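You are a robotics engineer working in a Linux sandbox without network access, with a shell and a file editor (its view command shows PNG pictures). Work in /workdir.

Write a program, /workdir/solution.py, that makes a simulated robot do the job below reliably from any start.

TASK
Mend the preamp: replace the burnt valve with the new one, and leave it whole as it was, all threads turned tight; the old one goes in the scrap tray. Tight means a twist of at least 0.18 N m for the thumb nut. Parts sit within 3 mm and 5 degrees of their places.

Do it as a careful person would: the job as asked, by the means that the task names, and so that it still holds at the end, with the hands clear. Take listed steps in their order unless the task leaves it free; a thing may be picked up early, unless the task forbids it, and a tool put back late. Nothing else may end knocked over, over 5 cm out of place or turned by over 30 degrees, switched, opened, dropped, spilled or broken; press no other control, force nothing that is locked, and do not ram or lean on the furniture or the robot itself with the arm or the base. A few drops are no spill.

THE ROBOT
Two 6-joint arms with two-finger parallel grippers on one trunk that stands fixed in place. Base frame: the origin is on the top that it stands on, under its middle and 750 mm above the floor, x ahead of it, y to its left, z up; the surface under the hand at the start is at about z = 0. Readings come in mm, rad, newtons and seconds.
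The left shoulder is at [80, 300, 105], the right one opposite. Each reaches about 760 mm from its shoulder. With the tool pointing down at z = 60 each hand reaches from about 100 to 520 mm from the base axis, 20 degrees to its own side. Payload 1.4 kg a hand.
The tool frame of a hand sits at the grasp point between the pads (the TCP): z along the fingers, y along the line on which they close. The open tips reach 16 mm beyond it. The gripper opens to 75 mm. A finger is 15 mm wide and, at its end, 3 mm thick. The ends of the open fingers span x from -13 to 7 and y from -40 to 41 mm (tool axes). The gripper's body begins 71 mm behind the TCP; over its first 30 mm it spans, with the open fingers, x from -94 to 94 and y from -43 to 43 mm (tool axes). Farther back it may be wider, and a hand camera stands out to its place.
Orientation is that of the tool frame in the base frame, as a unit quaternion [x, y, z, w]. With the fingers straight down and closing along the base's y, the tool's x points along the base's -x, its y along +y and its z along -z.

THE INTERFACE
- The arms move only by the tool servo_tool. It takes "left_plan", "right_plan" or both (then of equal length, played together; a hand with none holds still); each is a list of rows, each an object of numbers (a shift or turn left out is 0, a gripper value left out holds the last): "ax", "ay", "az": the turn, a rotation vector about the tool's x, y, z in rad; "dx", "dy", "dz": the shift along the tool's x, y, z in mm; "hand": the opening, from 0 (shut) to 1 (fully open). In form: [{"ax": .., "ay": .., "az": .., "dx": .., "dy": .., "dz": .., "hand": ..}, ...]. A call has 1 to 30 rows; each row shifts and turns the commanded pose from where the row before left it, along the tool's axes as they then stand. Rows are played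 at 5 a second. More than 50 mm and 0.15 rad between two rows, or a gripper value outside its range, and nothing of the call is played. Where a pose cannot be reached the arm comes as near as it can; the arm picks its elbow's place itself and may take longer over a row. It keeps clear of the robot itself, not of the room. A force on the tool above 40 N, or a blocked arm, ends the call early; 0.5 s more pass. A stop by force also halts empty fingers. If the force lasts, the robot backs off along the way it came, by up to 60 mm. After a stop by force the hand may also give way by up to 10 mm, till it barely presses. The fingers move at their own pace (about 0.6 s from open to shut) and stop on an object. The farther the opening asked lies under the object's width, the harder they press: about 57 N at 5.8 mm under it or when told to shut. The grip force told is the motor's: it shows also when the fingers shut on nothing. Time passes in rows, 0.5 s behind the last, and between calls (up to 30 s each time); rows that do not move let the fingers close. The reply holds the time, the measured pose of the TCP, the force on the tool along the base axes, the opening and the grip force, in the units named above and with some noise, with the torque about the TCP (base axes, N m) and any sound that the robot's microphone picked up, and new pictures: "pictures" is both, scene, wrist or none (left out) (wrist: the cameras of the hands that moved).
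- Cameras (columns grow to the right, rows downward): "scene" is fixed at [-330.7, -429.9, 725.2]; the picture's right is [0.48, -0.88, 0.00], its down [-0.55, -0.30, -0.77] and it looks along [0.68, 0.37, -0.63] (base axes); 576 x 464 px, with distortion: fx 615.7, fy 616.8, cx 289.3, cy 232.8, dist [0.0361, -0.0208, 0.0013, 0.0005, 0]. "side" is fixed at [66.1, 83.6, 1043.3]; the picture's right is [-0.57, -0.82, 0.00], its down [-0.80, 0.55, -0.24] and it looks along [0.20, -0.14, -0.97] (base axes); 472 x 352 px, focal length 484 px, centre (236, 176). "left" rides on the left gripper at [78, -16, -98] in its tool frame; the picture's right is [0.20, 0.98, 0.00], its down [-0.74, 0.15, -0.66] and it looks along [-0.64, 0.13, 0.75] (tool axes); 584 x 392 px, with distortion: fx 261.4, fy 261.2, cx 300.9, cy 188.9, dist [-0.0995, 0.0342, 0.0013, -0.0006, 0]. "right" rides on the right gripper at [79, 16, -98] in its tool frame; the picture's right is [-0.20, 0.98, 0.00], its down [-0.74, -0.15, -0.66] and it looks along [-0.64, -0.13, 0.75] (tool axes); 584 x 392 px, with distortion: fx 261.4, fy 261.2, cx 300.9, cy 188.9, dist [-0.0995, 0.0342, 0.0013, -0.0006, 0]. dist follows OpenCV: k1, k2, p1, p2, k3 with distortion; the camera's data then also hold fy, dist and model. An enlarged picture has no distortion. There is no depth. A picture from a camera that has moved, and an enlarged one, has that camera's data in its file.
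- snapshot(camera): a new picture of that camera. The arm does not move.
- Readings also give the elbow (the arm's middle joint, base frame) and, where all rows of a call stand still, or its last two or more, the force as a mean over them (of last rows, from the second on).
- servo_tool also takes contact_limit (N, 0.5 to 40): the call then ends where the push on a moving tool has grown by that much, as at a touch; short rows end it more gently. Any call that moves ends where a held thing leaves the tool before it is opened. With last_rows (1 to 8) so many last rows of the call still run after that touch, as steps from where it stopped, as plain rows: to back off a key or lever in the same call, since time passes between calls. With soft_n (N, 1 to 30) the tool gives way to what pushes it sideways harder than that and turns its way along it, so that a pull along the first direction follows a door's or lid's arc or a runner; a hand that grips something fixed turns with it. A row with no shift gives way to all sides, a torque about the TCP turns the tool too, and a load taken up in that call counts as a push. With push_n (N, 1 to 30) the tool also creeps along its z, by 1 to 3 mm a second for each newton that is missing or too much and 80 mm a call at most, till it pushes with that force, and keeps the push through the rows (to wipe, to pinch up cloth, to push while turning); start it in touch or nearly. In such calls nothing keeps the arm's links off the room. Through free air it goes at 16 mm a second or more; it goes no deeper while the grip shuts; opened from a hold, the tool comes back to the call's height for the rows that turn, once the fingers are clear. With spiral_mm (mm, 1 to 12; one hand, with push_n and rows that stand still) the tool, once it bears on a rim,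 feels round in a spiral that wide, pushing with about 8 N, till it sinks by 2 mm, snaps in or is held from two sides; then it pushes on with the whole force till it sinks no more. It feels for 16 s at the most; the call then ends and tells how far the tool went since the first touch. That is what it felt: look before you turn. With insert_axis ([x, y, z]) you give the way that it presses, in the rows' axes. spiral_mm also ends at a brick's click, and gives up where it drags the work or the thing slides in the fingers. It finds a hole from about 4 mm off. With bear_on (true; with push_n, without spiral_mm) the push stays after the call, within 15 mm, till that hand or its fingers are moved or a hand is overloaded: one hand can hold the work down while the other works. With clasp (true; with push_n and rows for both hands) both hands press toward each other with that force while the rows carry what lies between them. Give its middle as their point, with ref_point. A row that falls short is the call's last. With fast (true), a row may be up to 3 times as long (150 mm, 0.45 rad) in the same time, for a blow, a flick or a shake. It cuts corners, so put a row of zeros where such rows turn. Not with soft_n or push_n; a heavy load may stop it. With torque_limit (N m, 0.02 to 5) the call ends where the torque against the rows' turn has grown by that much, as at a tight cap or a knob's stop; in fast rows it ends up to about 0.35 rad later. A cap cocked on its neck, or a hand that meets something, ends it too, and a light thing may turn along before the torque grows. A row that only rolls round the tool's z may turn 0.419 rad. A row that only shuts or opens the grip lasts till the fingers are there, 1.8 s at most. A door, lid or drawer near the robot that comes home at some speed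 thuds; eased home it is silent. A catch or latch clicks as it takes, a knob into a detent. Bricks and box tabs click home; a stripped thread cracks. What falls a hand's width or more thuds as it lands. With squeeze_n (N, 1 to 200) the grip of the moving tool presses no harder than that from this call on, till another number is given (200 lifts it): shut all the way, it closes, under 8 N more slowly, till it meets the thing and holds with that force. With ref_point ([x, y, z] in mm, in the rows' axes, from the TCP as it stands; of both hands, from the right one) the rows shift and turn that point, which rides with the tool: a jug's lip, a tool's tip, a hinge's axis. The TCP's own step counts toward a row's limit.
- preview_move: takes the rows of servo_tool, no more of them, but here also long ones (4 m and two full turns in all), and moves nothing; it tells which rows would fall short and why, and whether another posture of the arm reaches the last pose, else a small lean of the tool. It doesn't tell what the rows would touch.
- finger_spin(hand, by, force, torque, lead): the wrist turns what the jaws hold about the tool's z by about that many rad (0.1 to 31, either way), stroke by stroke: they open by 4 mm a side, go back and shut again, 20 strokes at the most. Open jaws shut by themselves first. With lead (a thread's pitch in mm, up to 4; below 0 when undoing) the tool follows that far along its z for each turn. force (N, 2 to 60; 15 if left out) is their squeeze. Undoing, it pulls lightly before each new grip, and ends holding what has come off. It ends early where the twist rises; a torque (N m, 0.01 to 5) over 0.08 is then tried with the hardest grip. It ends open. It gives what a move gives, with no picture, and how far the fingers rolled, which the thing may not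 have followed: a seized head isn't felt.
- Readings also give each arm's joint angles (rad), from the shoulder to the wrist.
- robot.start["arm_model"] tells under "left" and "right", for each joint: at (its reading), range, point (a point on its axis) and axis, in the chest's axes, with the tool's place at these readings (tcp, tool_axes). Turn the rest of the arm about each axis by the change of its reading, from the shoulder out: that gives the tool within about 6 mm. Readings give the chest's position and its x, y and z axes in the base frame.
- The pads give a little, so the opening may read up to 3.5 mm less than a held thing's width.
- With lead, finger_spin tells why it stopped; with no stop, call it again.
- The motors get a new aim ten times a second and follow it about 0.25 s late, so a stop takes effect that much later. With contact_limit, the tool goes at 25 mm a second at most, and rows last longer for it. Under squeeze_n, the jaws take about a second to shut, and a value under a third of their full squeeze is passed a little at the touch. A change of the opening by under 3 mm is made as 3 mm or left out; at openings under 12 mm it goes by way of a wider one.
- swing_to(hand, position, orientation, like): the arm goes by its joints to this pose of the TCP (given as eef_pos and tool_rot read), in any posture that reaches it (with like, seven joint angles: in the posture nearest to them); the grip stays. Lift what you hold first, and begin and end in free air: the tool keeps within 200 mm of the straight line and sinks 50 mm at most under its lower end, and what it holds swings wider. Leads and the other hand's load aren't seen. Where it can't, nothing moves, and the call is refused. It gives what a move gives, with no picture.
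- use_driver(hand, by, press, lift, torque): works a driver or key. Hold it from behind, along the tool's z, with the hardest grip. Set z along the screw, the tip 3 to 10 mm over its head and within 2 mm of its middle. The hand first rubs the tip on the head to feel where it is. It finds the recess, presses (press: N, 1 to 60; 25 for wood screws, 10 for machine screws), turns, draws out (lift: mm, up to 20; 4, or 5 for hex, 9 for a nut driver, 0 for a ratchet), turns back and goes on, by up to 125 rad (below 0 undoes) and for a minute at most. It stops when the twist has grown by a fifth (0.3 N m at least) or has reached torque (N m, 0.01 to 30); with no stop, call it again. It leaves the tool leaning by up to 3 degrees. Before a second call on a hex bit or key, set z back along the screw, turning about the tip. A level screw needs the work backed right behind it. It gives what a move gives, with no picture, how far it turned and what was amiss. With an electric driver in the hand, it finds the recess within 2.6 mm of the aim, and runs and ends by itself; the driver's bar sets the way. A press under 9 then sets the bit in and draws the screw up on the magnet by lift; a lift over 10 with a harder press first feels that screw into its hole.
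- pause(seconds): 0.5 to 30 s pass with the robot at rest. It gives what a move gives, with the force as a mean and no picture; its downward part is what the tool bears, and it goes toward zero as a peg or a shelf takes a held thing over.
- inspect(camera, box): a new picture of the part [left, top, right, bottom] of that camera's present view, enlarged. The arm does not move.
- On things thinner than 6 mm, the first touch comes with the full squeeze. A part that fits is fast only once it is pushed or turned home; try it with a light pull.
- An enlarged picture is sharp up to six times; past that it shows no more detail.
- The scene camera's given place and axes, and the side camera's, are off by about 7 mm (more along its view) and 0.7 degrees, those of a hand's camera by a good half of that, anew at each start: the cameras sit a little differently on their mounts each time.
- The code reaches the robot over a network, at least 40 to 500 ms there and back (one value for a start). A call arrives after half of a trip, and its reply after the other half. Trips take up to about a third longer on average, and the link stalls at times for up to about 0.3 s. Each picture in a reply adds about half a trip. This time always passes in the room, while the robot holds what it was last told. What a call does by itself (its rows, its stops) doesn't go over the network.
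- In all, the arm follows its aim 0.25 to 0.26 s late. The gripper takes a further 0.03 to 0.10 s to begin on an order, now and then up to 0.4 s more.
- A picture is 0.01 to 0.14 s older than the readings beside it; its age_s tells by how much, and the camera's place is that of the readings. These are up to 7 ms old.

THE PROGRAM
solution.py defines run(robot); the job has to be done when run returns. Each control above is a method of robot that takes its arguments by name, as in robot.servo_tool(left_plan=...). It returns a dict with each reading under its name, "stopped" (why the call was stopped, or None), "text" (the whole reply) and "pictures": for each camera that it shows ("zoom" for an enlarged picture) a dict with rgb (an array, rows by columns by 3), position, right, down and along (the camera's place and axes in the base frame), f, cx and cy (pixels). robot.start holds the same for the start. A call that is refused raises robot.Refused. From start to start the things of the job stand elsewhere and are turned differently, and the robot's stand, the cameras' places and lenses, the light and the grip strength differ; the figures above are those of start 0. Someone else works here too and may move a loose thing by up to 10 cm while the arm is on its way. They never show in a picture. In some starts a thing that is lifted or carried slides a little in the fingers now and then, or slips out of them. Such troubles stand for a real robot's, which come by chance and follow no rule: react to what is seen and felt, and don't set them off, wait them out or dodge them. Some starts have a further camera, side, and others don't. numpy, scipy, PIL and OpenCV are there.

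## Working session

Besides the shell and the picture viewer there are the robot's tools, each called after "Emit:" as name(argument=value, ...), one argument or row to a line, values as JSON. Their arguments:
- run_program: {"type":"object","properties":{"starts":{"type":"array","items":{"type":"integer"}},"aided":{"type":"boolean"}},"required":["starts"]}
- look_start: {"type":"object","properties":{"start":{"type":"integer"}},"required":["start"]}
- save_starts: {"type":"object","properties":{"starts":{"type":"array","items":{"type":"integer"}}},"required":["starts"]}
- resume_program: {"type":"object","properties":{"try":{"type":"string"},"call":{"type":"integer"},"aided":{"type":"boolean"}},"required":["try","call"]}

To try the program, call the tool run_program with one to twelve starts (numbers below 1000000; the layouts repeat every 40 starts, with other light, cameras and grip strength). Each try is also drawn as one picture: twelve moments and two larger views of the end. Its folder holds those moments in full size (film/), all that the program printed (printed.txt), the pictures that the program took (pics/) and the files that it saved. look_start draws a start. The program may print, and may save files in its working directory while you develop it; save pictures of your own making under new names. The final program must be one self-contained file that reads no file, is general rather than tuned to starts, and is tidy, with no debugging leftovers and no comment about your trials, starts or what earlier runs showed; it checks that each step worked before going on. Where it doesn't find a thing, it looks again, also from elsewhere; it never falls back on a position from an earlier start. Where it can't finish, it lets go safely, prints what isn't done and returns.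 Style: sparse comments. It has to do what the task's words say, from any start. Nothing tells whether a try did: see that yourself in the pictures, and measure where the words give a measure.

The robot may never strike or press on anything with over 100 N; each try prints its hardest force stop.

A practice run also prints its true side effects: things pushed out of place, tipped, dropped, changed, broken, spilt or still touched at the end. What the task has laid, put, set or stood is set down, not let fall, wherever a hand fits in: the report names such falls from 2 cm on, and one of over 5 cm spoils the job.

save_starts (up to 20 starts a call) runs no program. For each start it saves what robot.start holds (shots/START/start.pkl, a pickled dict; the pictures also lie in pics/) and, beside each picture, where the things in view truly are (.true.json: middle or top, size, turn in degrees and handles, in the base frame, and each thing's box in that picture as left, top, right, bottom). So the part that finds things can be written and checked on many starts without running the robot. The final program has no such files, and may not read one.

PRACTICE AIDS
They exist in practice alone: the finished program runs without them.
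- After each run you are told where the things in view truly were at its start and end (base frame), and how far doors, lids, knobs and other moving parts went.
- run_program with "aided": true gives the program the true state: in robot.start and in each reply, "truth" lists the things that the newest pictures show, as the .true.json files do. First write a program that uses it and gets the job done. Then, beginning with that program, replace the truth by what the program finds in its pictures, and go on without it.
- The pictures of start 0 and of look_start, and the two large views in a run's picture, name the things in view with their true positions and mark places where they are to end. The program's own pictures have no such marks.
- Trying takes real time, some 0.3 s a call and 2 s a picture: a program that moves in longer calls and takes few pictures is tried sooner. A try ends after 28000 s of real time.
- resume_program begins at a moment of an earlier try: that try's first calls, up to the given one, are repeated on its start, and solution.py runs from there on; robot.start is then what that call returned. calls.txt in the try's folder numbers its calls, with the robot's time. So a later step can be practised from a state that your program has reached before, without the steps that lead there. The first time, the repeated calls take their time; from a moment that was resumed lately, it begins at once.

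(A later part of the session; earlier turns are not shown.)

```bash
cd /workdir; cat src/e5.py src/dbg.py
```

```text
def twist_test(job,k,upto):
    arm=job.right;hand=arm.tool;arm.move(hand,free=False);arm.grip(0)
    for a in np.arange(1,60,1) if upto<1 else np.arange(2,60,2):
        r=arm.move(hand@pose(turn=Z*rad(a)),free=False)
        log('twist',a,np.degrees(turn_of(inv(hand)@arm.tool)[2]).round(1),arm.read('ft_torque')[2],'lag %.2f'%(10*(arm.aim-arm.q)[5]))
        if abs(arm.read('ft_torque')[2])>upto or 'crack' in r['text']:break
    hand=arm.tool;arm.move(hand,free=False);arm.grip(44);arm.move(up(hand,32),step=8);log('height',job.nut_height(k))
def refit_nut(job,k,upto):
    arm,nut=job.right,job.nuts[k]
    if nut.on is None:
        grasp=pose(turn=-Z*yaw_of(nut.T))
        job.take(arm,nut,job.choose(arm,nut,[grasp@hand_pose(Z*NUT_GRIP,arm.bearing(nut.T[:3,3])+rad(a)) for a in (0,30,-30,60,-60)],44,[nut.T]),44,200)
        arm.move(up(arm.tool,20),step=6)
    job.start_nut(k);checkpoint(job,'started%d'%k);job.run_down(k);checkpoint(job,'down%d'%k);twist_test(job,k,upto)
@guarded
def run(robot):
    job=Job(robot);R,L=job.right,job.left
    job.survey();checkpoint(job,'nut0')
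    job.attempt(R,job.remove_nut,0);checkpoint(job,'nut1')
    job.attempt(R,job.remove_nut,1);checkpoint(job,'cage')
    job.attempt(R,job.remove_cage);checkpoint(job,'open')
    job.attempt(R,job.scrap_old);checkpoint(job,'laid')
    job.attempt(L,job.plug_in);checkpoint(job,'plugged')
    job.attempt(R,job.refit_cage);checkpoint(job,'caged')
    job.attempt(R,refit_nut,job,1,0.5);checkpoint(job,'tight1')
    job.attempt(R,refit_nut,job,0,1.6);checkpoint(job,'tight0')
    job.withdraw(R)


# ---- development only
import pickle,time,os,json
np.set_printoptions(precision=2,suppress=True,linewidth=220)
T00=time.time()
def log(*a):
    with open('log.txt','a') as f: print(*a,file=f)
_call=Arm.call
NCALL=[0]
def _dcall(self,name,**kw):
    r=_call(self,name,**kw);NCALL[0]+=1
    extra=[l for l in r['text'].split('\n') if not l.startswith(('left_','right_','t:','chest','left joints','right joints','stops so far'))]
    o=' '.join(f"{k[:5]}={len(v) if k.endswith('plan') else v}" for k,v in kw.items() if v is not False)
    if self.side+'_width' in r: log(' ',NCALL[0],o,'t',r['t'],'rt %d'%(time.time()-T00),self.tool[:3,3].round(1),'F',self.read('contact_force'),'T',self.read('ft_torque'),'w',self.width,self.read('finger_force'),'lag',np.degrees(self.aim-self.q).round(1),r['stopped'] or '',extra or '')
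    if self.side+'_width' in r:
        with open('calls.jsonl','a') as f: f.write(json.dumps(dict(n=NCALL[0],side=self.side,q=self.q.tolist(),aim=self.aim.tolist(),F=self.read('contact_force').tolist(),T=self.read('ft_torque').tolist(),cut=bool(r['stopped'])))+'\n')
    return r
Arm.call=_dcall
_pic=Arm.picture
TAG=[''];NPIC=[0]
def _dpic(self,box=None):
    p=_pic(self,box);NCALL[0]+=1
    d={k:v for k,v in p.__dict__.items()}
    d['rgb']=cv2.imencode('.png',p.rgb.astype(np.uint8))[1];d['hidden']=cv2.imencode('.png',p.hidden)[1]
    p.index=NPIC[0];NPIC[0]+=1
    with open('pics.pkl','ab') as f: pickle.dump(dict(tag=TAG[0],pic=d,side=self.side,q=self.q,offset=self.offset.copy(),mount=self.mount,tool=self.tool,width=self.width,call=NCALL[0]),f)
    return p
Arm.picture=_dpic
def note(pic,name,T,outline=None):
    with open('fits.pkl','ab') as f: pickle.dump((pic.index,name,(T,outline(inv(T)[:3,3]) if outline else None),cv2.imencode('.png',pic.hidden)[1]),f)
def tru(arm,names=('thumb nut','valve cage','valve','burnt valve','preamp','valve holder','scrap tray'),camera='scene'):
    r=arm.robot.snapshot(camera=camera);NCALL[0]+=1
    log('  TRUTH',[(t['name'],t['centre'],t['yaw'],t['tilt']) for t in r.get('truth',[]) if t['name'] in names])
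class _P(pickle.Pickler):
    def persistent_id(self,o):
        if o is self.robot: return 'robot'
        if isinstance(o,type) and globals().get(o.__name__) is o: return o.__name__
class _U(pickle.Unpickler):
    def persistent_load(self,k): return self.robot if k=='robot' else globals()[k]
def _flat(o,seen):
    if type(o).__name__ in ('Job','Arm','Picture','Thing','Box','Cylinder','Placed','Ring','Lathe') :
        if id(o) in seen: return ('@ref',id(o))
        seen[id(o)]=1
        return ('@obj',id(o),type(o).__name__,{k:_flat(v,seen) for k,v in o.__dict__.items() if k!='robot'})
    if isinstance(o,list): return [_flat(v,seen) for v in o]
    if isinstance(o,dict): return {k:_flat(v,seen) for k,v in o.items() if k not in('pictures','truth')}
    return o
def _unflat(o,seen,robot):
    if isinstance(o,tuple) and o and isinstance(o[0],str) and o[0]=='@ref': return seen[o[1]]
    if isinstance(o,tuple) and o and isinstance(o[0],str) and o[0]=='@obj':
        x=object.__new__(globals()[o[2]]);seen[o[1]]=x;x.robot=robot
        x.__dict__.update({k:_unflat(v,seen,robot) for k,v in o[3].items()});return x
    if isinstance(o,list): return [_unflat(v,seen,robot) for v in o]
    if isinstance(o,dict): return {k:_unflat(v,seen,robot) for k,v in o.items()}
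    return o
def checkpoint(job,name):
    TAG[0]=name;log('CHECK',name,'call',NCALL[0])
    pickle.dump((_flat(job,{}),NCALL[0]),open(f'ck_{name}.pkl','wb'))
def restore(robot,path):
    o,NCALL[0]=pickle.load(open(path,'rb'));job=_unflat(o,{},robot)
    job.right.readings=job.left.readings
    return job
def guarded(f):
    def run(robot):
        try: f(robot)
        except Exception as e:
            import traceback;log(traceback.format_exc());print('EXC',repr(e)[:150])
    return run
```

```bash
cd /workdir; sed -n 278,338p src/j1.py; cat src/v1.py | sed -n 1,200p
```

```text
        arm.grip(opening)
        arm.move(up(hand, thing.top + TIP + 14 - (inv(thing.T) @ hand)[2, 3]), step=8)

    def spot(self, arm, thing, near, opening):
        """A free place on the table for the held thing, with room for the open hand."""
        obstacles, points = self.others(thing) + ROBOT, self.body(arm, opening)[::2]
        held = inv(upright(thing.T)) @ arm.tool
        places = []
        for x in range(90, 300, 15):
            for y in range(-210, 120, 15):
                roll = arm.bearing((x, y, 0)) - yaw_of(held @ pose(turn=Y * np.pi))
                places += [(pose((x, y, 0), Z * (roll + rad(a))), abs(a)) for a in (-60, -30, 0, 30, 60)]
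        gaps = clearance(np.array([apply(T @ held, points) for T, _ in places]), obstacles)
        costs = [norm(T[:2, 3] - near) + 0.3 * a - 8 * min(gap, 32) for (T, a), gap in zip(places, gaps)]
        for k in np.argsort(costs):
            if gaps[k] > 8 and max(arm.shortfall(up(places[k][0] @ held, z)) for z in (-15, 45)) < 0.5:
                log('spot', thing.name, places[k][0][:2, 3], np.degrees(yaw_of(places[k][0])), 'gap', gaps[k])  #D
                return places[k][0]
        raise Trouble(f'there is no free place for the {thing.name}')

    def park(self, arm, thing, near, opening):
        """Set the held thing down on the table."""
        place = self.spot(arm, thing, near, opening)
        self.travel(arm, up(place @ inv(thing.at), 24))
        self.in_hand(arm, thing)
        hand = place @ inv(thing.at)
        arm.move(up(hand, 8), step=6)
        for depth in (7, 15):
            arm.move(up(hand, -depth), step=2.5, free=False)
            if arm.tool[2, 3] > hand[2, 3] - depth + 3.5:
                break
        self.release(arm, thing, None, opening)
        self.see(arm, thing)

    def align(self, arm, thing, at):
        """Hold a thing at this pose in the preamp's frame, as the camera sees the two."""
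        for _ in range(4):
            self.look(arm, self.preamp)
            self.in_hand(arm, thing)
            goal = self.preamp.T @ at
            off = inv(goal) @ thing.T
            log('align', off[:3, 3], np.degrees(turn_of(off)))  #D
            if norm(off[:2, 3]) < 0.7 and abs(off[2, 3]) < 2 and norm(turn_of(off)) < rad(1.2):
                break
            arm.move(goal @ inv(thing.at), step=4, point=thing.at[:3, 3])
            arm.settle(goal @ inv(thing.at), 0.6, 3, thing.at[:3, 3])

    def feel_in(self, arm, thing, at, twist=0.0):
        """Lower a thing to where it first meets its seat and feel round until it sinks in."""
        T = self.preamp.T @ at
        for r in range(5):
            ring = [T @ pose((r * np.cos(a), r * np.sin(a), -6.5), Z * twist * r * np.sin(2 * a)) @ inv(thing.at)
                    for a in np.linspace(0, 2 * np.pi, 1 + 6 * r)]
            arm.move(*ring, step=2, free=False, point=thing.at[:3, 3])
            log('feel', r, (inv(T) @ thing.T)[:3, 3])  #D
            if (inv(T) @ thing.T)[2, 3] < -4:
                return
        raise Trouble(f'the {thing.name} does not go in')

    # ------------------------------------------------------------ the nuts

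import cv2
import numpy as np
from scipy.ndimage import gaussian_filter1d
from scipy.optimize import least_squares
from scipy.spatial.transform import Rotation

rad = np.radians
X, Y, Z = np.eye(3)


# ---------------------------------------------------------------- poses

def pose(p=(0, 0, 0), turn=(0, 0, 0)):
    T = np.eye(4)
    T[:3, :3] = cv2.Rodrigues(np.array(turn, float))[0]
    T[:3, 3] = p
    return T


def inv(T):
    out = np.eye(4)
    out[:3, :3] = T[:3, :3].T
    out[:3, 3] = -T[:3, :3].T @ T[:3, 3]
    return out


def apply(T, P):
    return np.asarray(P, float) @ T[:3, :3].T + T[:3, 3]


def turn_of(T):
    return Rotation.from_matrix(T[:3, :3]).as_rotvec()


def yaw_of(T):
    return np.arctan2(T[1, 0], T[0, 0])


def wrap(a, period=2 * np.pi):
    return (a + period / 2) % period - period / 2


def unit(v):
    return v / np.maximum(np.linalg.norm(v, axis=-1, keepdims=True), 1e-9)


def norm(v):
    return float(np.linalg.norm(v))


def frame(axes, p):
    T = np.eye(4)
    T[:3, :3] = Rotation.from_matrix(np.column_stack(axes)).as_matrix()
    T[:3, 3] = p
    return T


# ---------------------------------------------------------------- pictures

class Picture:
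    def __init__(self, data):
        self.rgb = data['rgb'].astype(np.float32)
        self.size = np.array(self.rgb.shape[1::-1])
        self.f = np.array([data['f'], data.get('fy', data['f'])])
        self.c = np.array([data['cx'], data['cy']]) - 0.5
        self.dist = np.array(data.get('dist', np.zeros(5)), float)
        self.stated = frame([data['right'], data['down'], data['along']], data['position'])
        self.hidden = np.zeros(self.rgb.shape[:2], np.uint8)

    def project(self, P):
        z = np.maximum(P[..., 2], 1.0)
        x, y = np.clip(P[..., 0] / z, -3, 3), np.clip(P[..., 1] / z, -3, 3)
        k1, k2, p1, p2 = self.dist[:4]
        r = x * x + y * y
        k = 1 + k1 * r + k2 * r * r
        u = x * k + 2 * p1 * x * y + p2 * (r + 2 * x * x)
        v = y * k + p1 * (r + 2 * y * y) + 2 * p2 * x * y
        return np.stack([u, v], -1) * self.f + self.c

    def rays(self, uv):
        K = np.array([[self.f[0], 0, self.c[0]], [0, self.f[1], self.c[1]], [0, 0, 1]])
        xy = cv2.undistortPoints(np.array(uv, float).reshape(-1, 1, 2), K, self.dist).reshape(-1, 2)
        return np.column_stack([xy, np.ones(len(xy))])

    def shows(self, uv, border=2):
        inside = ((uv >= border) & (uv <= self.size - 1 - border)).all(-1)
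        ij = np.clip(np.rint(uv), 0, self.size - 1).astype(int)
        return inside & (self.hidden[ij[..., 1], ij[..., 0]] == 0)

    def sample(self, uv, image=None):
        image = self.rgb if image is None else image
        flat = uv.reshape(-1, 2).astype(np.float32)
        padded = np.pad(flat, ((0, -len(flat) % 256 or 256), (0, 0))).reshape(-1, 256, 2)
        out = cv2.remap(image, padded, None, cv2.INTER_LINEAR, borderMode=cv2.BORDER_REPLICATE)
        return out.reshape(-1, *image.shape[2:])[:len(flat)].reshape(*uv.shape[:-1], *image.shape[2:])

    def hide(self, P, margin=3):
        hull = cv2.convexHull(np.rint(self.project(P)).astype(np.int32))
        cv2.fillConvexPoly(self.hidden, hull, 1)
        cv2.polylines(self.hidden, [hull], True, 1, 2 * margin)


# ---------------------------------------------------------------- outlines
# An outline is an array with a row for each edge point: the point, the edge's direction,
# a point on its inner side, and the colour by which that side exceeds the other (zero: any).

ANY = (0, 0, 0)
DARK = (-0.4, -0.4, -0.2)
LIGHT = (0.7, 0.2, 0.1)
BRASS = (0.9, 0.2, -1.0)
WOOD = (0.9, 0.1, -0.6)
RED = (0.9, -0.9, 0)


def edge(P, D, inner, colour):
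    return np.hstack(np.broadcast_arrays(P, D, np.array(inner, float), np.array(colour, float)))


def line(a, b, inner, colour, step=4.0, n=None):
    a, b = np.array(a, float), np.array(b, float)
    n = n or max(2, int(norm(b - a) / step))
    return edge(a + (b - a) * ((np.arange(n) + 0.5) / n)[:, None], unit(b - a), inner, colour)


class Box:
    def __init__(self, low, high, colour, r=0.0, creases=True, foot=True):
        self.low, self.high = np.array(low, float), np.array(high, float)
        self.colour, self.r, self.creases, self.foot = colour, r, creases, foot

    def outline(self, eye):
        mid, half = (self.low + self.high) / 2, (self.high - self.low) / 2 - self.r
        parts = []
        for k in range(3):
            i, j = (k + 1) % 3, (k + 2) % 3
            for si, sj in ((1, 1), (1, -1), (-1, 1), (-1, -1)):
                ni, nj, along = si * np.eye(3)[i], sj * np.eye(3)[j], np.eye(3)[k]
                if not self.foot and (ni + nj)[2] < 0:
                    continue
                core = mid + ni * half[i] + nj * half[j]
                a, b = (eye - core) @ ni, (eye - core) @ nj
                if (a > self.r) != (b > self.r):
                    side = unit(ni * abs(b) + nj * abs(a))
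                    core, colour = core + self.r * side, self.colour
                elif a > self.r and self.creases and min(a, b) > 0.12 * max(a, b):
                    core, colour = core + self.r * unit(ni + nj), ANY
                else:
                    continue
                reach = along * (half[k] - 1)
                parts.append(line(core - reach, core + reach, mid, colour))
        return np.vstack(parts) if parts else np.zeros((0, 12))

    def span(self, P, V):
        V = np.where(np.abs(V) < 1e-9, 1e-9, V)
        a, b = (self.low + 0.2 - P) / V, (self.high - 0.2 - P) / V
        return np.minimum(a, b).max(-1), np.maximum(a, b).min(-1)

    def gap(self, P):
        out = np.maximum(self.low - P, P - self.high)
        return np.linalg.norm(np.maximum(out, 0), axis=-1) + np.minimum(out.max(-1), 0)

    def points(self):
        sides = [np.linspace(a, b, int((b - a) / 30) + 2) for a, b in zip(self.low, self.high)]
        return np.stack(np.meshgrid(*sides), -1).reshape(-1, 3)


class Cylinder:
    def __init__(self, x, y, r, z0, z1, colour, top=True, foot=True, sides=True):
        self.at, self.r, self.z0, self.z1 = np.array([x, y, 0.0]), r, z0, z1
        self.colour, self.top, self.foot, self.sides = colour, top, foot, sides

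    def outline(self, eye):
        to_eye = (eye - self.at)[:2]
        facing = np.arctan2(to_eye[1], to_eye[0])
        limb = np.arccos(min(1.0, self.r / max(norm(to_eye), 1e-6)))
        mid = self.at + Z * (self.z0 + self.z1) / 2
        a = np.linspace(-np.pi, np.pi, max(12, int(self.r * 3)), endpoint=False)
        out = np.column_stack([np.cos(a), np.sin(a), 0 * a])
        ring, tangent = self.at + self.r * out, np.cross(Z, out)
        near = np.abs(wrap(a - facing)) < limb
        parts = [np.zeros((0, 12))]
        for z, wanted, seen in ((self.z1, self.top, eye[2] > self.z1), (self.z0, self.foot, eye[2] < self.z0)):
            if wanted:
                rim = near != seen
                parts.append(edge(ring[rim] + Z * z, tangent[rim], mid, self.colour))
                if seen:
                    parts.append(edge(ring[near] + Z * z, tangent[near], mid, ANY))
        if self.sides and limb > 0.5:
            for b in (facing - limb, facing + limb):
                p = self.at + self.r * np.array([np.cos(b), np.sin(b), 0])
                parts.append(line(p + Z * self.z0, p + Z * self.z1, mid, self.colour, 2.5))
        return np.vstack(parts)

    def span(self, P, V):
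        p, v = (P - self.at)[..., :2], V[..., :2]
        a = np.maximum((v * v).sum(-1), 1e-12)
        b = (p * v).sum(-1) / a
        disc = b * b - ((p * p).sum(-1) - (self.r - 0.2) ** 2) / a
        root = np.sqrt(np.maximum(disc, 0))
        vz = np.where(np.abs(V[..., 2]) < 1e-9, 1e-9, V[..., 2])
        lo, hi = (self.z0 + 0.2 - P[..., 2]) / vz, (self.z1 - 0.2 - P[..., 2]) / vz
```

```bash
cd /workdir; sed -n 200,390p src/v1.py
```

```text
        lo, hi = (self.z0 + 0.2 - P[..., 2]) / vz, (self.z1 - 0.2 - P[..., 2]) / vz
        return np.maximum(-b - root, np.minimum(lo, hi)), np.minimum(-b + root, np.maximum(lo, hi))

    def gap(self, P):
        out = np.stack([np.linalg.norm((P - self.at)[..., :2], axis=-1) - self.r,
                        np.maximum(self.z0 - P[..., 2], P[..., 2] - self.z1)], -1)
        return np.linalg.norm(np.maximum(out, 0), axis=-1) + np.minimum(out.max(-1), 0)

    def points(self):
        return np.array([self.at + (self.r * np.cos(a), self.r * np.sin(a), z)
                         for a in np.arange(12) * np.pi / 6 for z in (self.z0, self.z1)])


class Placed:
    def __init__(self, solid, T):
        self.solid, self.T, self.back = solid, T, inv(T)

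    def outline(self, eye):
        rows = self.solid.outline(apply(self.back, eye))
        return np.hstack([apply(self.T, rows[:, :3]), rows[:, 3:6] @ self.back[:3, :3],
                          apply(self.T, rows[:, 6:9]), rows[:, 9:]])

    def span(self, P, V):
        return self.solid.span(apply(self.back, P), V @ self.T[:3, :3])

    def gap(self, P):
        return self.solid.gap(apply(self.back, P))


def clearance(P, solids):
    return np.min([solid.gap(P).min(-1) for solid in solids], axis=0)


def blocked(P, eye, solids):
    V = eye - P
    out = np.zeros(P.shape[:-1], bool)
    for solid in solids:
        enter, leave = solid.span(P, V)
        out |= (enter < leave) & (leave > 0.004) & (enter < 1)
    return out


def shape(solids, screens=()):
    """The outline of these solids as a function of the eye's place."""
    def outline(eye):
        parts = []
        for solid in solids:
            rows = solid.outline(eye)
            others = [s for s in list(solids) + list(screens) if s is not solid]
            parts.append(rows[~blocked(rows[:, :3], eye, others)])
        return np.vstack(parts)
    return outline


def drawn(pic, rows, T):
    """The pixels of an outline's points and its outward normals there."""
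    P = apply(T, rows[:, :3])
    uv = pic.project(P)
    along = unit(pic.project(P + 0.5 * rows[:, 3:6] @ T[:3, :3].T) - uv)
    normal = along[:, ::-1] * (1, -1)
    inward = pic.project(P + 0.5 * unit(apply(T, rows[:, 6:9]) - P)) - uv
    return uv, normal * -np.sign((inward * normal).sum(1) + 1e-12)[:, None]


def in_picture(pic, rows, T):
    uv, normal = drawn(pic, rows, T)
    keep = (apply(T, rows[:, :3])[:, 2] > 15) & pic.shows(uv)
    return rows[keep], uv[keep], normal[keep]


def response(slope, colour):
    signed = -(slope * colour).sum(-1)
    return np.where((colour != 0).any(-1), signed, np.linalg.norm(slope, axis=-1) * 0.58)


def seek_edges(pic, rows, uv, normal, reach):
    """For each edge point, how far along its normal the picture has that edge, and how clearly."""
    s = np.arange(-reach - 3, reach + 3.01, 0.5)
    across = normal[:, ::-1] * (1, -1)
    grid = uv[:, None] + normal[:, None] * s[:, None]
    profile = sum(pic.sample(grid + k * across[:, None]) for k in (-1.2, 0, 1.2)) / 3
    slope = 2 * gaussian_filter1d(profile, 1.6, axis=1, order=1)
    strength = response(slope, rows[:, None, 9:])
    peak = (strength >= np.roll(strength, 1, 1)) & (strength > np.roll(strength, -1, 1)) & (np.abs(s) <= reach)
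    merit = np.where(peak, np.sqrt(np.maximum(strength, 0)) * np.exp(-0.6 * (s / reach) ** 2), 0)
    k, i = np.clip(merit.argmax(1), 1, len(s) - 2), np.arange(len(uv))
    a, b, c = strength[i, k - 1], strength[i, k], strength[i, k + 1]
    offset = s[k] + 0.25 * np.clip((a - c) / np.minimum(a - 2 * b + c, -1e-6), -1, 1)
    return offset, np.where(merit[i, k] > 0, np.clip((b - 1.5) / 6, 0, 1), 0)


class Fit:
    def __init__(self, T, share, count, spread=None):
        self.T, self.share, self.count, self.spread = T, share, count, spread


def fit(pics, outline, T0, mm, deg, pivot=(0, 0, 0), reaches=(6, 4, 3, 2, 2), start=None):
    """Pose of a thing in the camera's frame. It is expected within mm and deg (about the pivot) of T0."""
    stiff = 1 / np.r_[np.broadcast_to(mm, 3), np.broadcast_to(rad(deg), 3)] ** 2
    base, back = T0 @ pose(pivot), pose(-np.array(pivot, float))
    place = lambda x: base @ pose(x[:3], x[3:]) @ back
    x = np.zeros(6)
    if start is not None:
        moved = inv(base) @ start @ inv(back)
        x = np.r_[moved[:3, 3], turn_of(moved)]
    steps = np.diag([0.05] * 3 + [5e-4] * 3)
    for reach in reaches:
        T = place(x)
        model = outline(inv(T)[:3, 3])
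        J, miss, weight, slack = [], [], [], []
        for pic in pics:
            rows, uv, normal = in_picture(pic, model, T)
            if len(rows):
                offset, clear = seek_edges(pic, rows, uv, normal, reach)
                J.append(np.column_stack([((pic.project(apply(place(x + d), rows[:, :3])) - uv) * normal).sum(1)
                                          / d.sum() for d in steps]))
                miss.append(offset)
                weight.append(clear)
                slack.append(np.maximum(1.0, 0.35 * pic.f[0] / apply(T, rows[:, :3])[:, 2]))
        if sum(map(len, miss)) < 8:
            return Fit(T, 0.0, 0)
        J, miss, weight = np.vstack(J), np.concatenate(miss), np.concatenate(weight)
        dx = np.zeros(6)
        for width in np.geomspace(reach, max(0.4, reach / 5), 6):
            w = weight / (1 + ((miss - J @ dx) / width) ** 2) ** 2
            H = J.T @ (J * w[:, None]) + np.diag(stiff)
            dx = np.linalg.solve(H, J.T @ (w * miss) - stiff * x)
        x = x + dx
    good = (weight > 0.15) & (np.abs(miss - J @ dx) < np.concatenate(slack))
    return Fit(place(x), good.mean(), int(good.sum()), np.sqrt(np.diag(np.linalg.inv(H))))


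def shifted(pic, outline, T, reach, best=3):
    """Turns of the view, up to reach pixels, that lay the outline on the picture's edges."""
    rows, uv, normal = in_picture(pic, outline(inv(T)[:3, 3]), T)
    if len(rows) < 8:
        return [T]
    pick = slice(None, None, len(rows) // 250 + 1)
    rows, uv, normal = rows[pick], uv[pick], normal[pick]
    soft = cv2.GaussianBlur(np.sqrt(pic.rgb), (0, 0), 1.6)
    s = np.arange(-reach, reach + 1, 2.0)
    grid = np.stack(np.meshgrid(s, s), -1)[:, :, None] + uv
    slope = pic.sample(grid + 1.5 * normal, soft) - pic.sample(grid - 1.5 * normal, soft)
    score = (np.clip(response(slope, rows[:, 9:]), -0.5, 1.2) * pic.shows(grid)).mean(-1).astype(np.float32)
    peaks = np.argwhere(score == cv2.dilate(score, np.ones((5, 5))))
    peaks = sorted(peaks, key=lambda ij: -score[tuple(ij)])[:best]
    centre = uv.mean(0)
    out = []
    for i, j in peaks:
        a, b = unit(pic.rays([centre, centre + (s[j], s[i])]))
        out.append(pose(turn=np.cross(a, b)) @ T)
    return out


def match(pic, outline, T0, mm, deg, reach=12, pivot=(0, 0, 0)):
    starts = shifted(pic, outline, T0, reach, 2 + reach // 20)
    return max((fit([pic], outline, T0, mm, deg, pivot, (8, 6, 4, 3, 2, 2), T) for T in starts),
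               key=lambda f: f.count)


def search(pic, camera, outline, centre, span, turns, step=6.0, best=6):
    """Likely poses of a thing that rests, turned in one of these ways, within span of centre."""
    soft = cv2.GaussianBlur(np.sqrt(pic.rgb), (0, 0), step / 2.2)
    view, found = inv(camera), []
    s = np.arange(-45, 45, step) + step / 2
    shifts = np.stack(np.meshgrid(s, s, 0), -1).reshape(-1, 3)
    tiles = np.arange(-(span // 90), span // 90 + 1) * 90.0
    for tile in np.stack(np.meshgrid(tiles, tiles, 0), -1).reshape(-1, 3):
        for turn in turns:
            T = pose(centre + tile) @ turn
            rows = outline(apply(inv(T), camera[:3, 3]))
            rows = rows[::len(rows) // 70 + 1]
            normal = drawn(pic, rows, view @ T)[1] * step * 0.7
            uv = pic.project(apply(view, apply(T, rows[:, :3]) + shifts[:, None]))
            slope = pic.sample(uv + normal, soft) - pic.sample(uv - normal, soft)
            clear = np.clip(response(slope, rows[:, 9:]) * np.where(rows[:, 9:].any(1), 1, 0.4), -1, 2)
            shown = pic.shows(uv)
            score = (clear * shown).sum(1) / (0.7 * shown.sum(1) + 0.3 * len(rows))
            found += [(score[k], pose(shifts[k]) @ T) for k in np.argsort(-score)[:8]]
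    out = []
    for _, T in sorted(found, key=lambda f: -f[0]):
        if len(out) < best and all(norm((T - U)[:3, 3]) > 2.5 * step or norm(turn_of(inv(T) @ U)) > 0.2 for U in out):
            out.append(T)
    return out
```

Emit:
run_program(
  starts=[8,2,22,5],
)

```text
start 8: the program ran to its end; ended at 718 s after 423 calls; force stops 0; side effects: cage nut is still touched; picture: runs/014_start8/film.png
truly, at the start (base frame, mm): preamp middle [275.0, -154.0, 64.0], turned -88.0 degrees; valve cage middle [274.0, -114.0, 75.0], turned -88.0 degrees; valve middle [273.0, -88.0, 73.0], turned -88.0 degrees; valve middle [301.0, 227.0, 42.0], turned -95.0 degrees; thumb nut middle [272.0, -53.0, 121.0], turned -88.0 degrees; thumb nut middle [276.0, -175.0, 121.0], turned -88.0 degrees; burnt valve middle [274.0, -140.0, 73.0], turned -88.0 degrees; scrap tray inside top [300.0, -368.0, 4.0], turned -90.0 degrees; green plug middle [452.0, 309.0, 7.0], turned -90.0 degrees; red lead middle [334.0, 329.0, 4.0]; green plug middle [452.0, 349.0, 7.0], turned -90.0 degrees; valve holder middle [301.0, 227.0, 10.0], turned -95.0 degrees; blue lead middle [334.0, 389.0, 4.0]; scrap tray middle [300.0, -368.0, 15.0], turned -90.0 degrees; red plug middle [242.0, 309.0, 7.0], turned -90.0 degrees; red plug middle [242.0, 349.0, 7.0], turned -90.0 degrees
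truly, at the end (base frame, mm): preamp middle [275.0, -154.0, 64.0], turned -88.0 degrees; valve cage middle [273.0, -113.0, 78.0], turned -89.0 degrees; valve middle [273.0, -88.0, 73.0], turned -88.0 degrees; valve middle [274.0, -140.0, 73.0], turned -95.0 degrees; thumb nut middle [272.0, -53.0, 124.0], turned -131.0 degrees; thumb nut middle [274.0, -173.0, 136.0], turned -56.0 degrees; burnt valve middle [302.0, -367.0, 19.0], turned 74.0 degrees; red plug middle [242.0, 349.0, 7.0], turned -90.0 degrees; blue plug middle [242.0, 369.0, 7.0], turned -90.0 degrees; red plug middle [242.0, 309.0, 7.0], turned -90.0 degrees; blue plug middle [242.0, 409.0, 7.0], turned -90.0 degrees; red lead middle [334.0, 329.0, 4.0]; yellow plug middle [242.0, 429.0, 7.0], turned -90.0 degrees; blue lead middle [334.0, 389.0, 4.0]; valve holder middle [301.0, 227.0, 10.0], turned -95.0 degrees; yellow plug middle [242.0, 469.0, 7.0], turned -90.0 degrees
EXC Missing('the preamp is not to be seen')

start 2: the program ran to its end; ended at 962 s after 470 calls; force stops 0; side effects: none; picture: runs/014_start2/film.png
truly, at the start (base frame, mm): preamp middle [300.0, -144.0, 64.0], turned -96.0 degrees; valve cage middle [304.0, -104.0, 75.0], turned -96.0 degrees; valve middle [307.0, -78.0, 73.0], turned -96.0 degrees; valve middle [272.0, 177.0, 42.0], turned -106.0 degrees; thumb nut middle [311.0, -43.0, 121.0], turned -96.0 degrees; thumb nut middle [297.0, -164.0, 121.0], turned -96.0 degrees; burnt valve middle [301.0, -130.0, 73.0], turned -96.0 degrees; scrap tray inside top [307.0, -373.0, 4.0], turned -93.0 degrees; green plug middle [452.0, 309.0, 7.0], turned -90.0 degrees; red lead middle [334.0, 329.0, 4.0]; green plug middle [452.0, 349.0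, 7.0], turned -90.0 degrees; blue lead middle [334.0, 389.0, 4.0]; scrap tray middle [307.0, -373.0, 15.0], turned -93.0 degrees; red plug middle [242.0, 309.0, 7.0], turned -90.0 degrees; green lead middle [545.0, 329.0, 4.0]; red plug middle [242.0, 349.0, 7.0], turned -90.0 degrees
truly, at the end (base frame, mm): preamp middle [300.0, -144.0, 64.0], turned -96.0 degrees; valve cage middle [305.0, -105.0, 75.0], turned -96.0 degrees; valve middle [307.0, -78.0, 73.0], turned -96.0 degrees; valve middle [301.0, -130.0, 73.0], turned -102.0 degrees; thumb nut middle [311.0, -43.0, 121.0], turned -90.0 degrees; thumb nut middle [297.0, -164.0, 121.0], turned -78.0 degrees; burnt valve middle [310.0, -373.0, 19.0], turned 72.0 degrees; scrap tray inside top [307.0, -373.0, 4.0], turned -93.0 degrees; red plug middle [242.0, 349.0, 7.0], turned -90.0 degrees; blue plug middle [242.0, 369.0, 7.0], turned -90.0 degrees; red plug middle [242.0, 309.0, 7.0], turned -90.0 degrees; scrap tray middle [307.0, -373.0, 15.0], turned -93.0 degrees; red lead middle [334.0, 329.0, 4.0]; blue lead middle [334.0, 389.0, 4.0]; white plug middle [242.0, -461.0, 7.0], turned -90.0 degrees; valve holder middle [272.0, 177.0, 10.0], turned -106.0 degrees

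start 22: the program ran to its end; ended at 765 s after 435 calls; force stops 0; side effects: cage nut on the floor; picture: runs/014_start22/film.png
truly, at the start (base frame, mm): preamp middle [261.0, -148.0, 64.0], turned -76.0 degrees; valve cage middle [251.0, -109.0, 75.0], turned -76.0 degrees; valve middle [245.0, -84.0, 73.0], turned -76.0 degrees; valve middle [277.0, 214.0, 42.0], turned -64.0 degrees; thumb nut middle [236.0, -50.0, 121.0], turned -76.0 degrees; thumb nut middle [266.0, -169.0, 121.0], turned -76.0 degrees; burnt valve middle [258.0, -135.0, 73.0], turned -76.0 degrees; scrap tray inside top [283.0, -373.0, 4.0], turned -87.0 degrees; green plug middle [452.0, 309.0, 7.0], turned -90.0 degrees; red lead middle [334.0, 329.0, 4.0]; green plug middle [452.0, 349.0, 7.0], turned -90.0 degrees; blue lead middle [334.0, 389.0, 4.0]; valve holder middle [277.0, 214.0, 10.0], turned -64.0 degrees; scrap tray middle [283.0, -373.0, 15.0], turned -87.0 degrees; red plug middle [242.0, 309.0, 7.0], turned -90.0 degrees; red plug middle [242.0, 349.0, 7.0], turned -90.0 degrees
truly, at the end (base frame, mm): preamp middle [261.0, -148.0, 64.0], turned -76.0 degrees; valve cage middle [252.0, -109.0, 77.0], turned -76.0 degrees; valve middle [245.0, -84.0, 73.0], turned -76.0 degrees; valve middle [257.0, -135.0, 73.0], turned -82.0 degrees; thumb nut middle [-754.0, -533.0, -736.0], turned 60.0 degrees; thumb nut middle [266.0, -169.0, 124.0], turned -150.0 degrees; burnt valve middle [286.0, -363.0, 19.0], turned 87.0 degrees; scrap tray inside top [283.0, -373.0, 4.0], turned -87.0 degrees; red plug middle [242.0, 349.0, 7.0], turned -90.0 degrees; blue plug middle [242.0, 369.0, 7.0], turned -90.0 degrees; red plug middle [242.0, 309.0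, 7.0], turned -90.0 degrees; scrap tray middle [283.0, -373.0, 15.0], turned -87.0 degrees; blue plug middle [242.0, 409.0, 7.0], turned -90.0 degrees; yellow plug middle [242.0, 429.0, 7.0], turned -90.0 degrees; red lead middle [334.0, 329.0, 4.0]; blue lead middle [334.0, 389.0, 4.0]

start 5: the program ran to its end; ended at 707 s after 377 calls; force stops 3, the hardest at 49 N; side effects: none; picture: runs/014_start5/film.png
truly, at the start (base frame, mm): preamp middle [227.0, -157.0, 64.0], turned -87.0 degrees; valve cage middle [225.0, -117.0, 75.0], turned -87.0 degrees; valve middle [285.0, 207.0, 42.0], turned -66.0 degrees; thumb nut middle [222.0, -56.0, 121.0], turned -87.0 degrees; thumb nut middle [228.0, -178.0, 121.0], turned -87.0 degrees; scrap tray inside top [300.0, -368.0, 4.0], turned -90.0 degrees; green plug middle [452.0, 309.0, 7.0], turned -90.0 degrees; red lead middle [334.0, 329.0, 4.0]; green plug middle [452.0, 349.0, 7.0], turned -90.0 degrees; blue lead middle [334.0, 389.0, 4.0]; valve holder middle [285.0, 207.0, 10.0], turned -66.0 degrees; red plug middle [242.0, 309.0, 7.0], turned -90.0 degrees; green lead middle [545.0, 329.0, 4.0]; red plug middle [242.0, 349.0, 7.0], turned -90.0 degrees; blue plug middle [242.0, 369.0, 7.0], turned -90.0 degrees; yellow lead middle [334.0, 449.0, 4.0]
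truly, at the end (base frame, mm): preamp middle [227.0, -156.0, 64.0], turned -87.0 degrees; valve cage middle [225.0, -116.0, 75.0], turned -87.0 degrees; valve middle [224.0, -91.0, 73.0], turned -87.0 degrees; valve middle [227.0, -143.0, 73.0], turned -93.0 degrees; thumb nut middle [97.0, -123.0, 8.0], turned -146.0 degrees; thumb nut middle [222.0, -56.0, 121.0], turned -50.0 degrees; burnt valve middle [305.0, -373.0, 19.0], turned -79.0 degrees; red plug middle [242.0, 349.0, 7.0], turned -90.0 degrees; blue plug middle [242.0, 369.0, 7.0], turned -90.0 degrees; red plug middle [242.0, 309.0, 7.0], turned -90.0 degrees; blue plug middle [242.0, 409.0, 7.0], turned -90.0 degrees; yellow plug middle [242.0, 429.0, 7.0], turned -90.0 degrees; red lead middle [334.0, 329.0, 4.0]; blue lead middle [334.0, 389.0, 4.0]; yellow plug middle [242.0, 469.0, 7.0], turned -90.0 degrees; yellow lead middle [334.0, 449.0, 4.0]
EXC Trouble('the right arm is stopped on its way')
```

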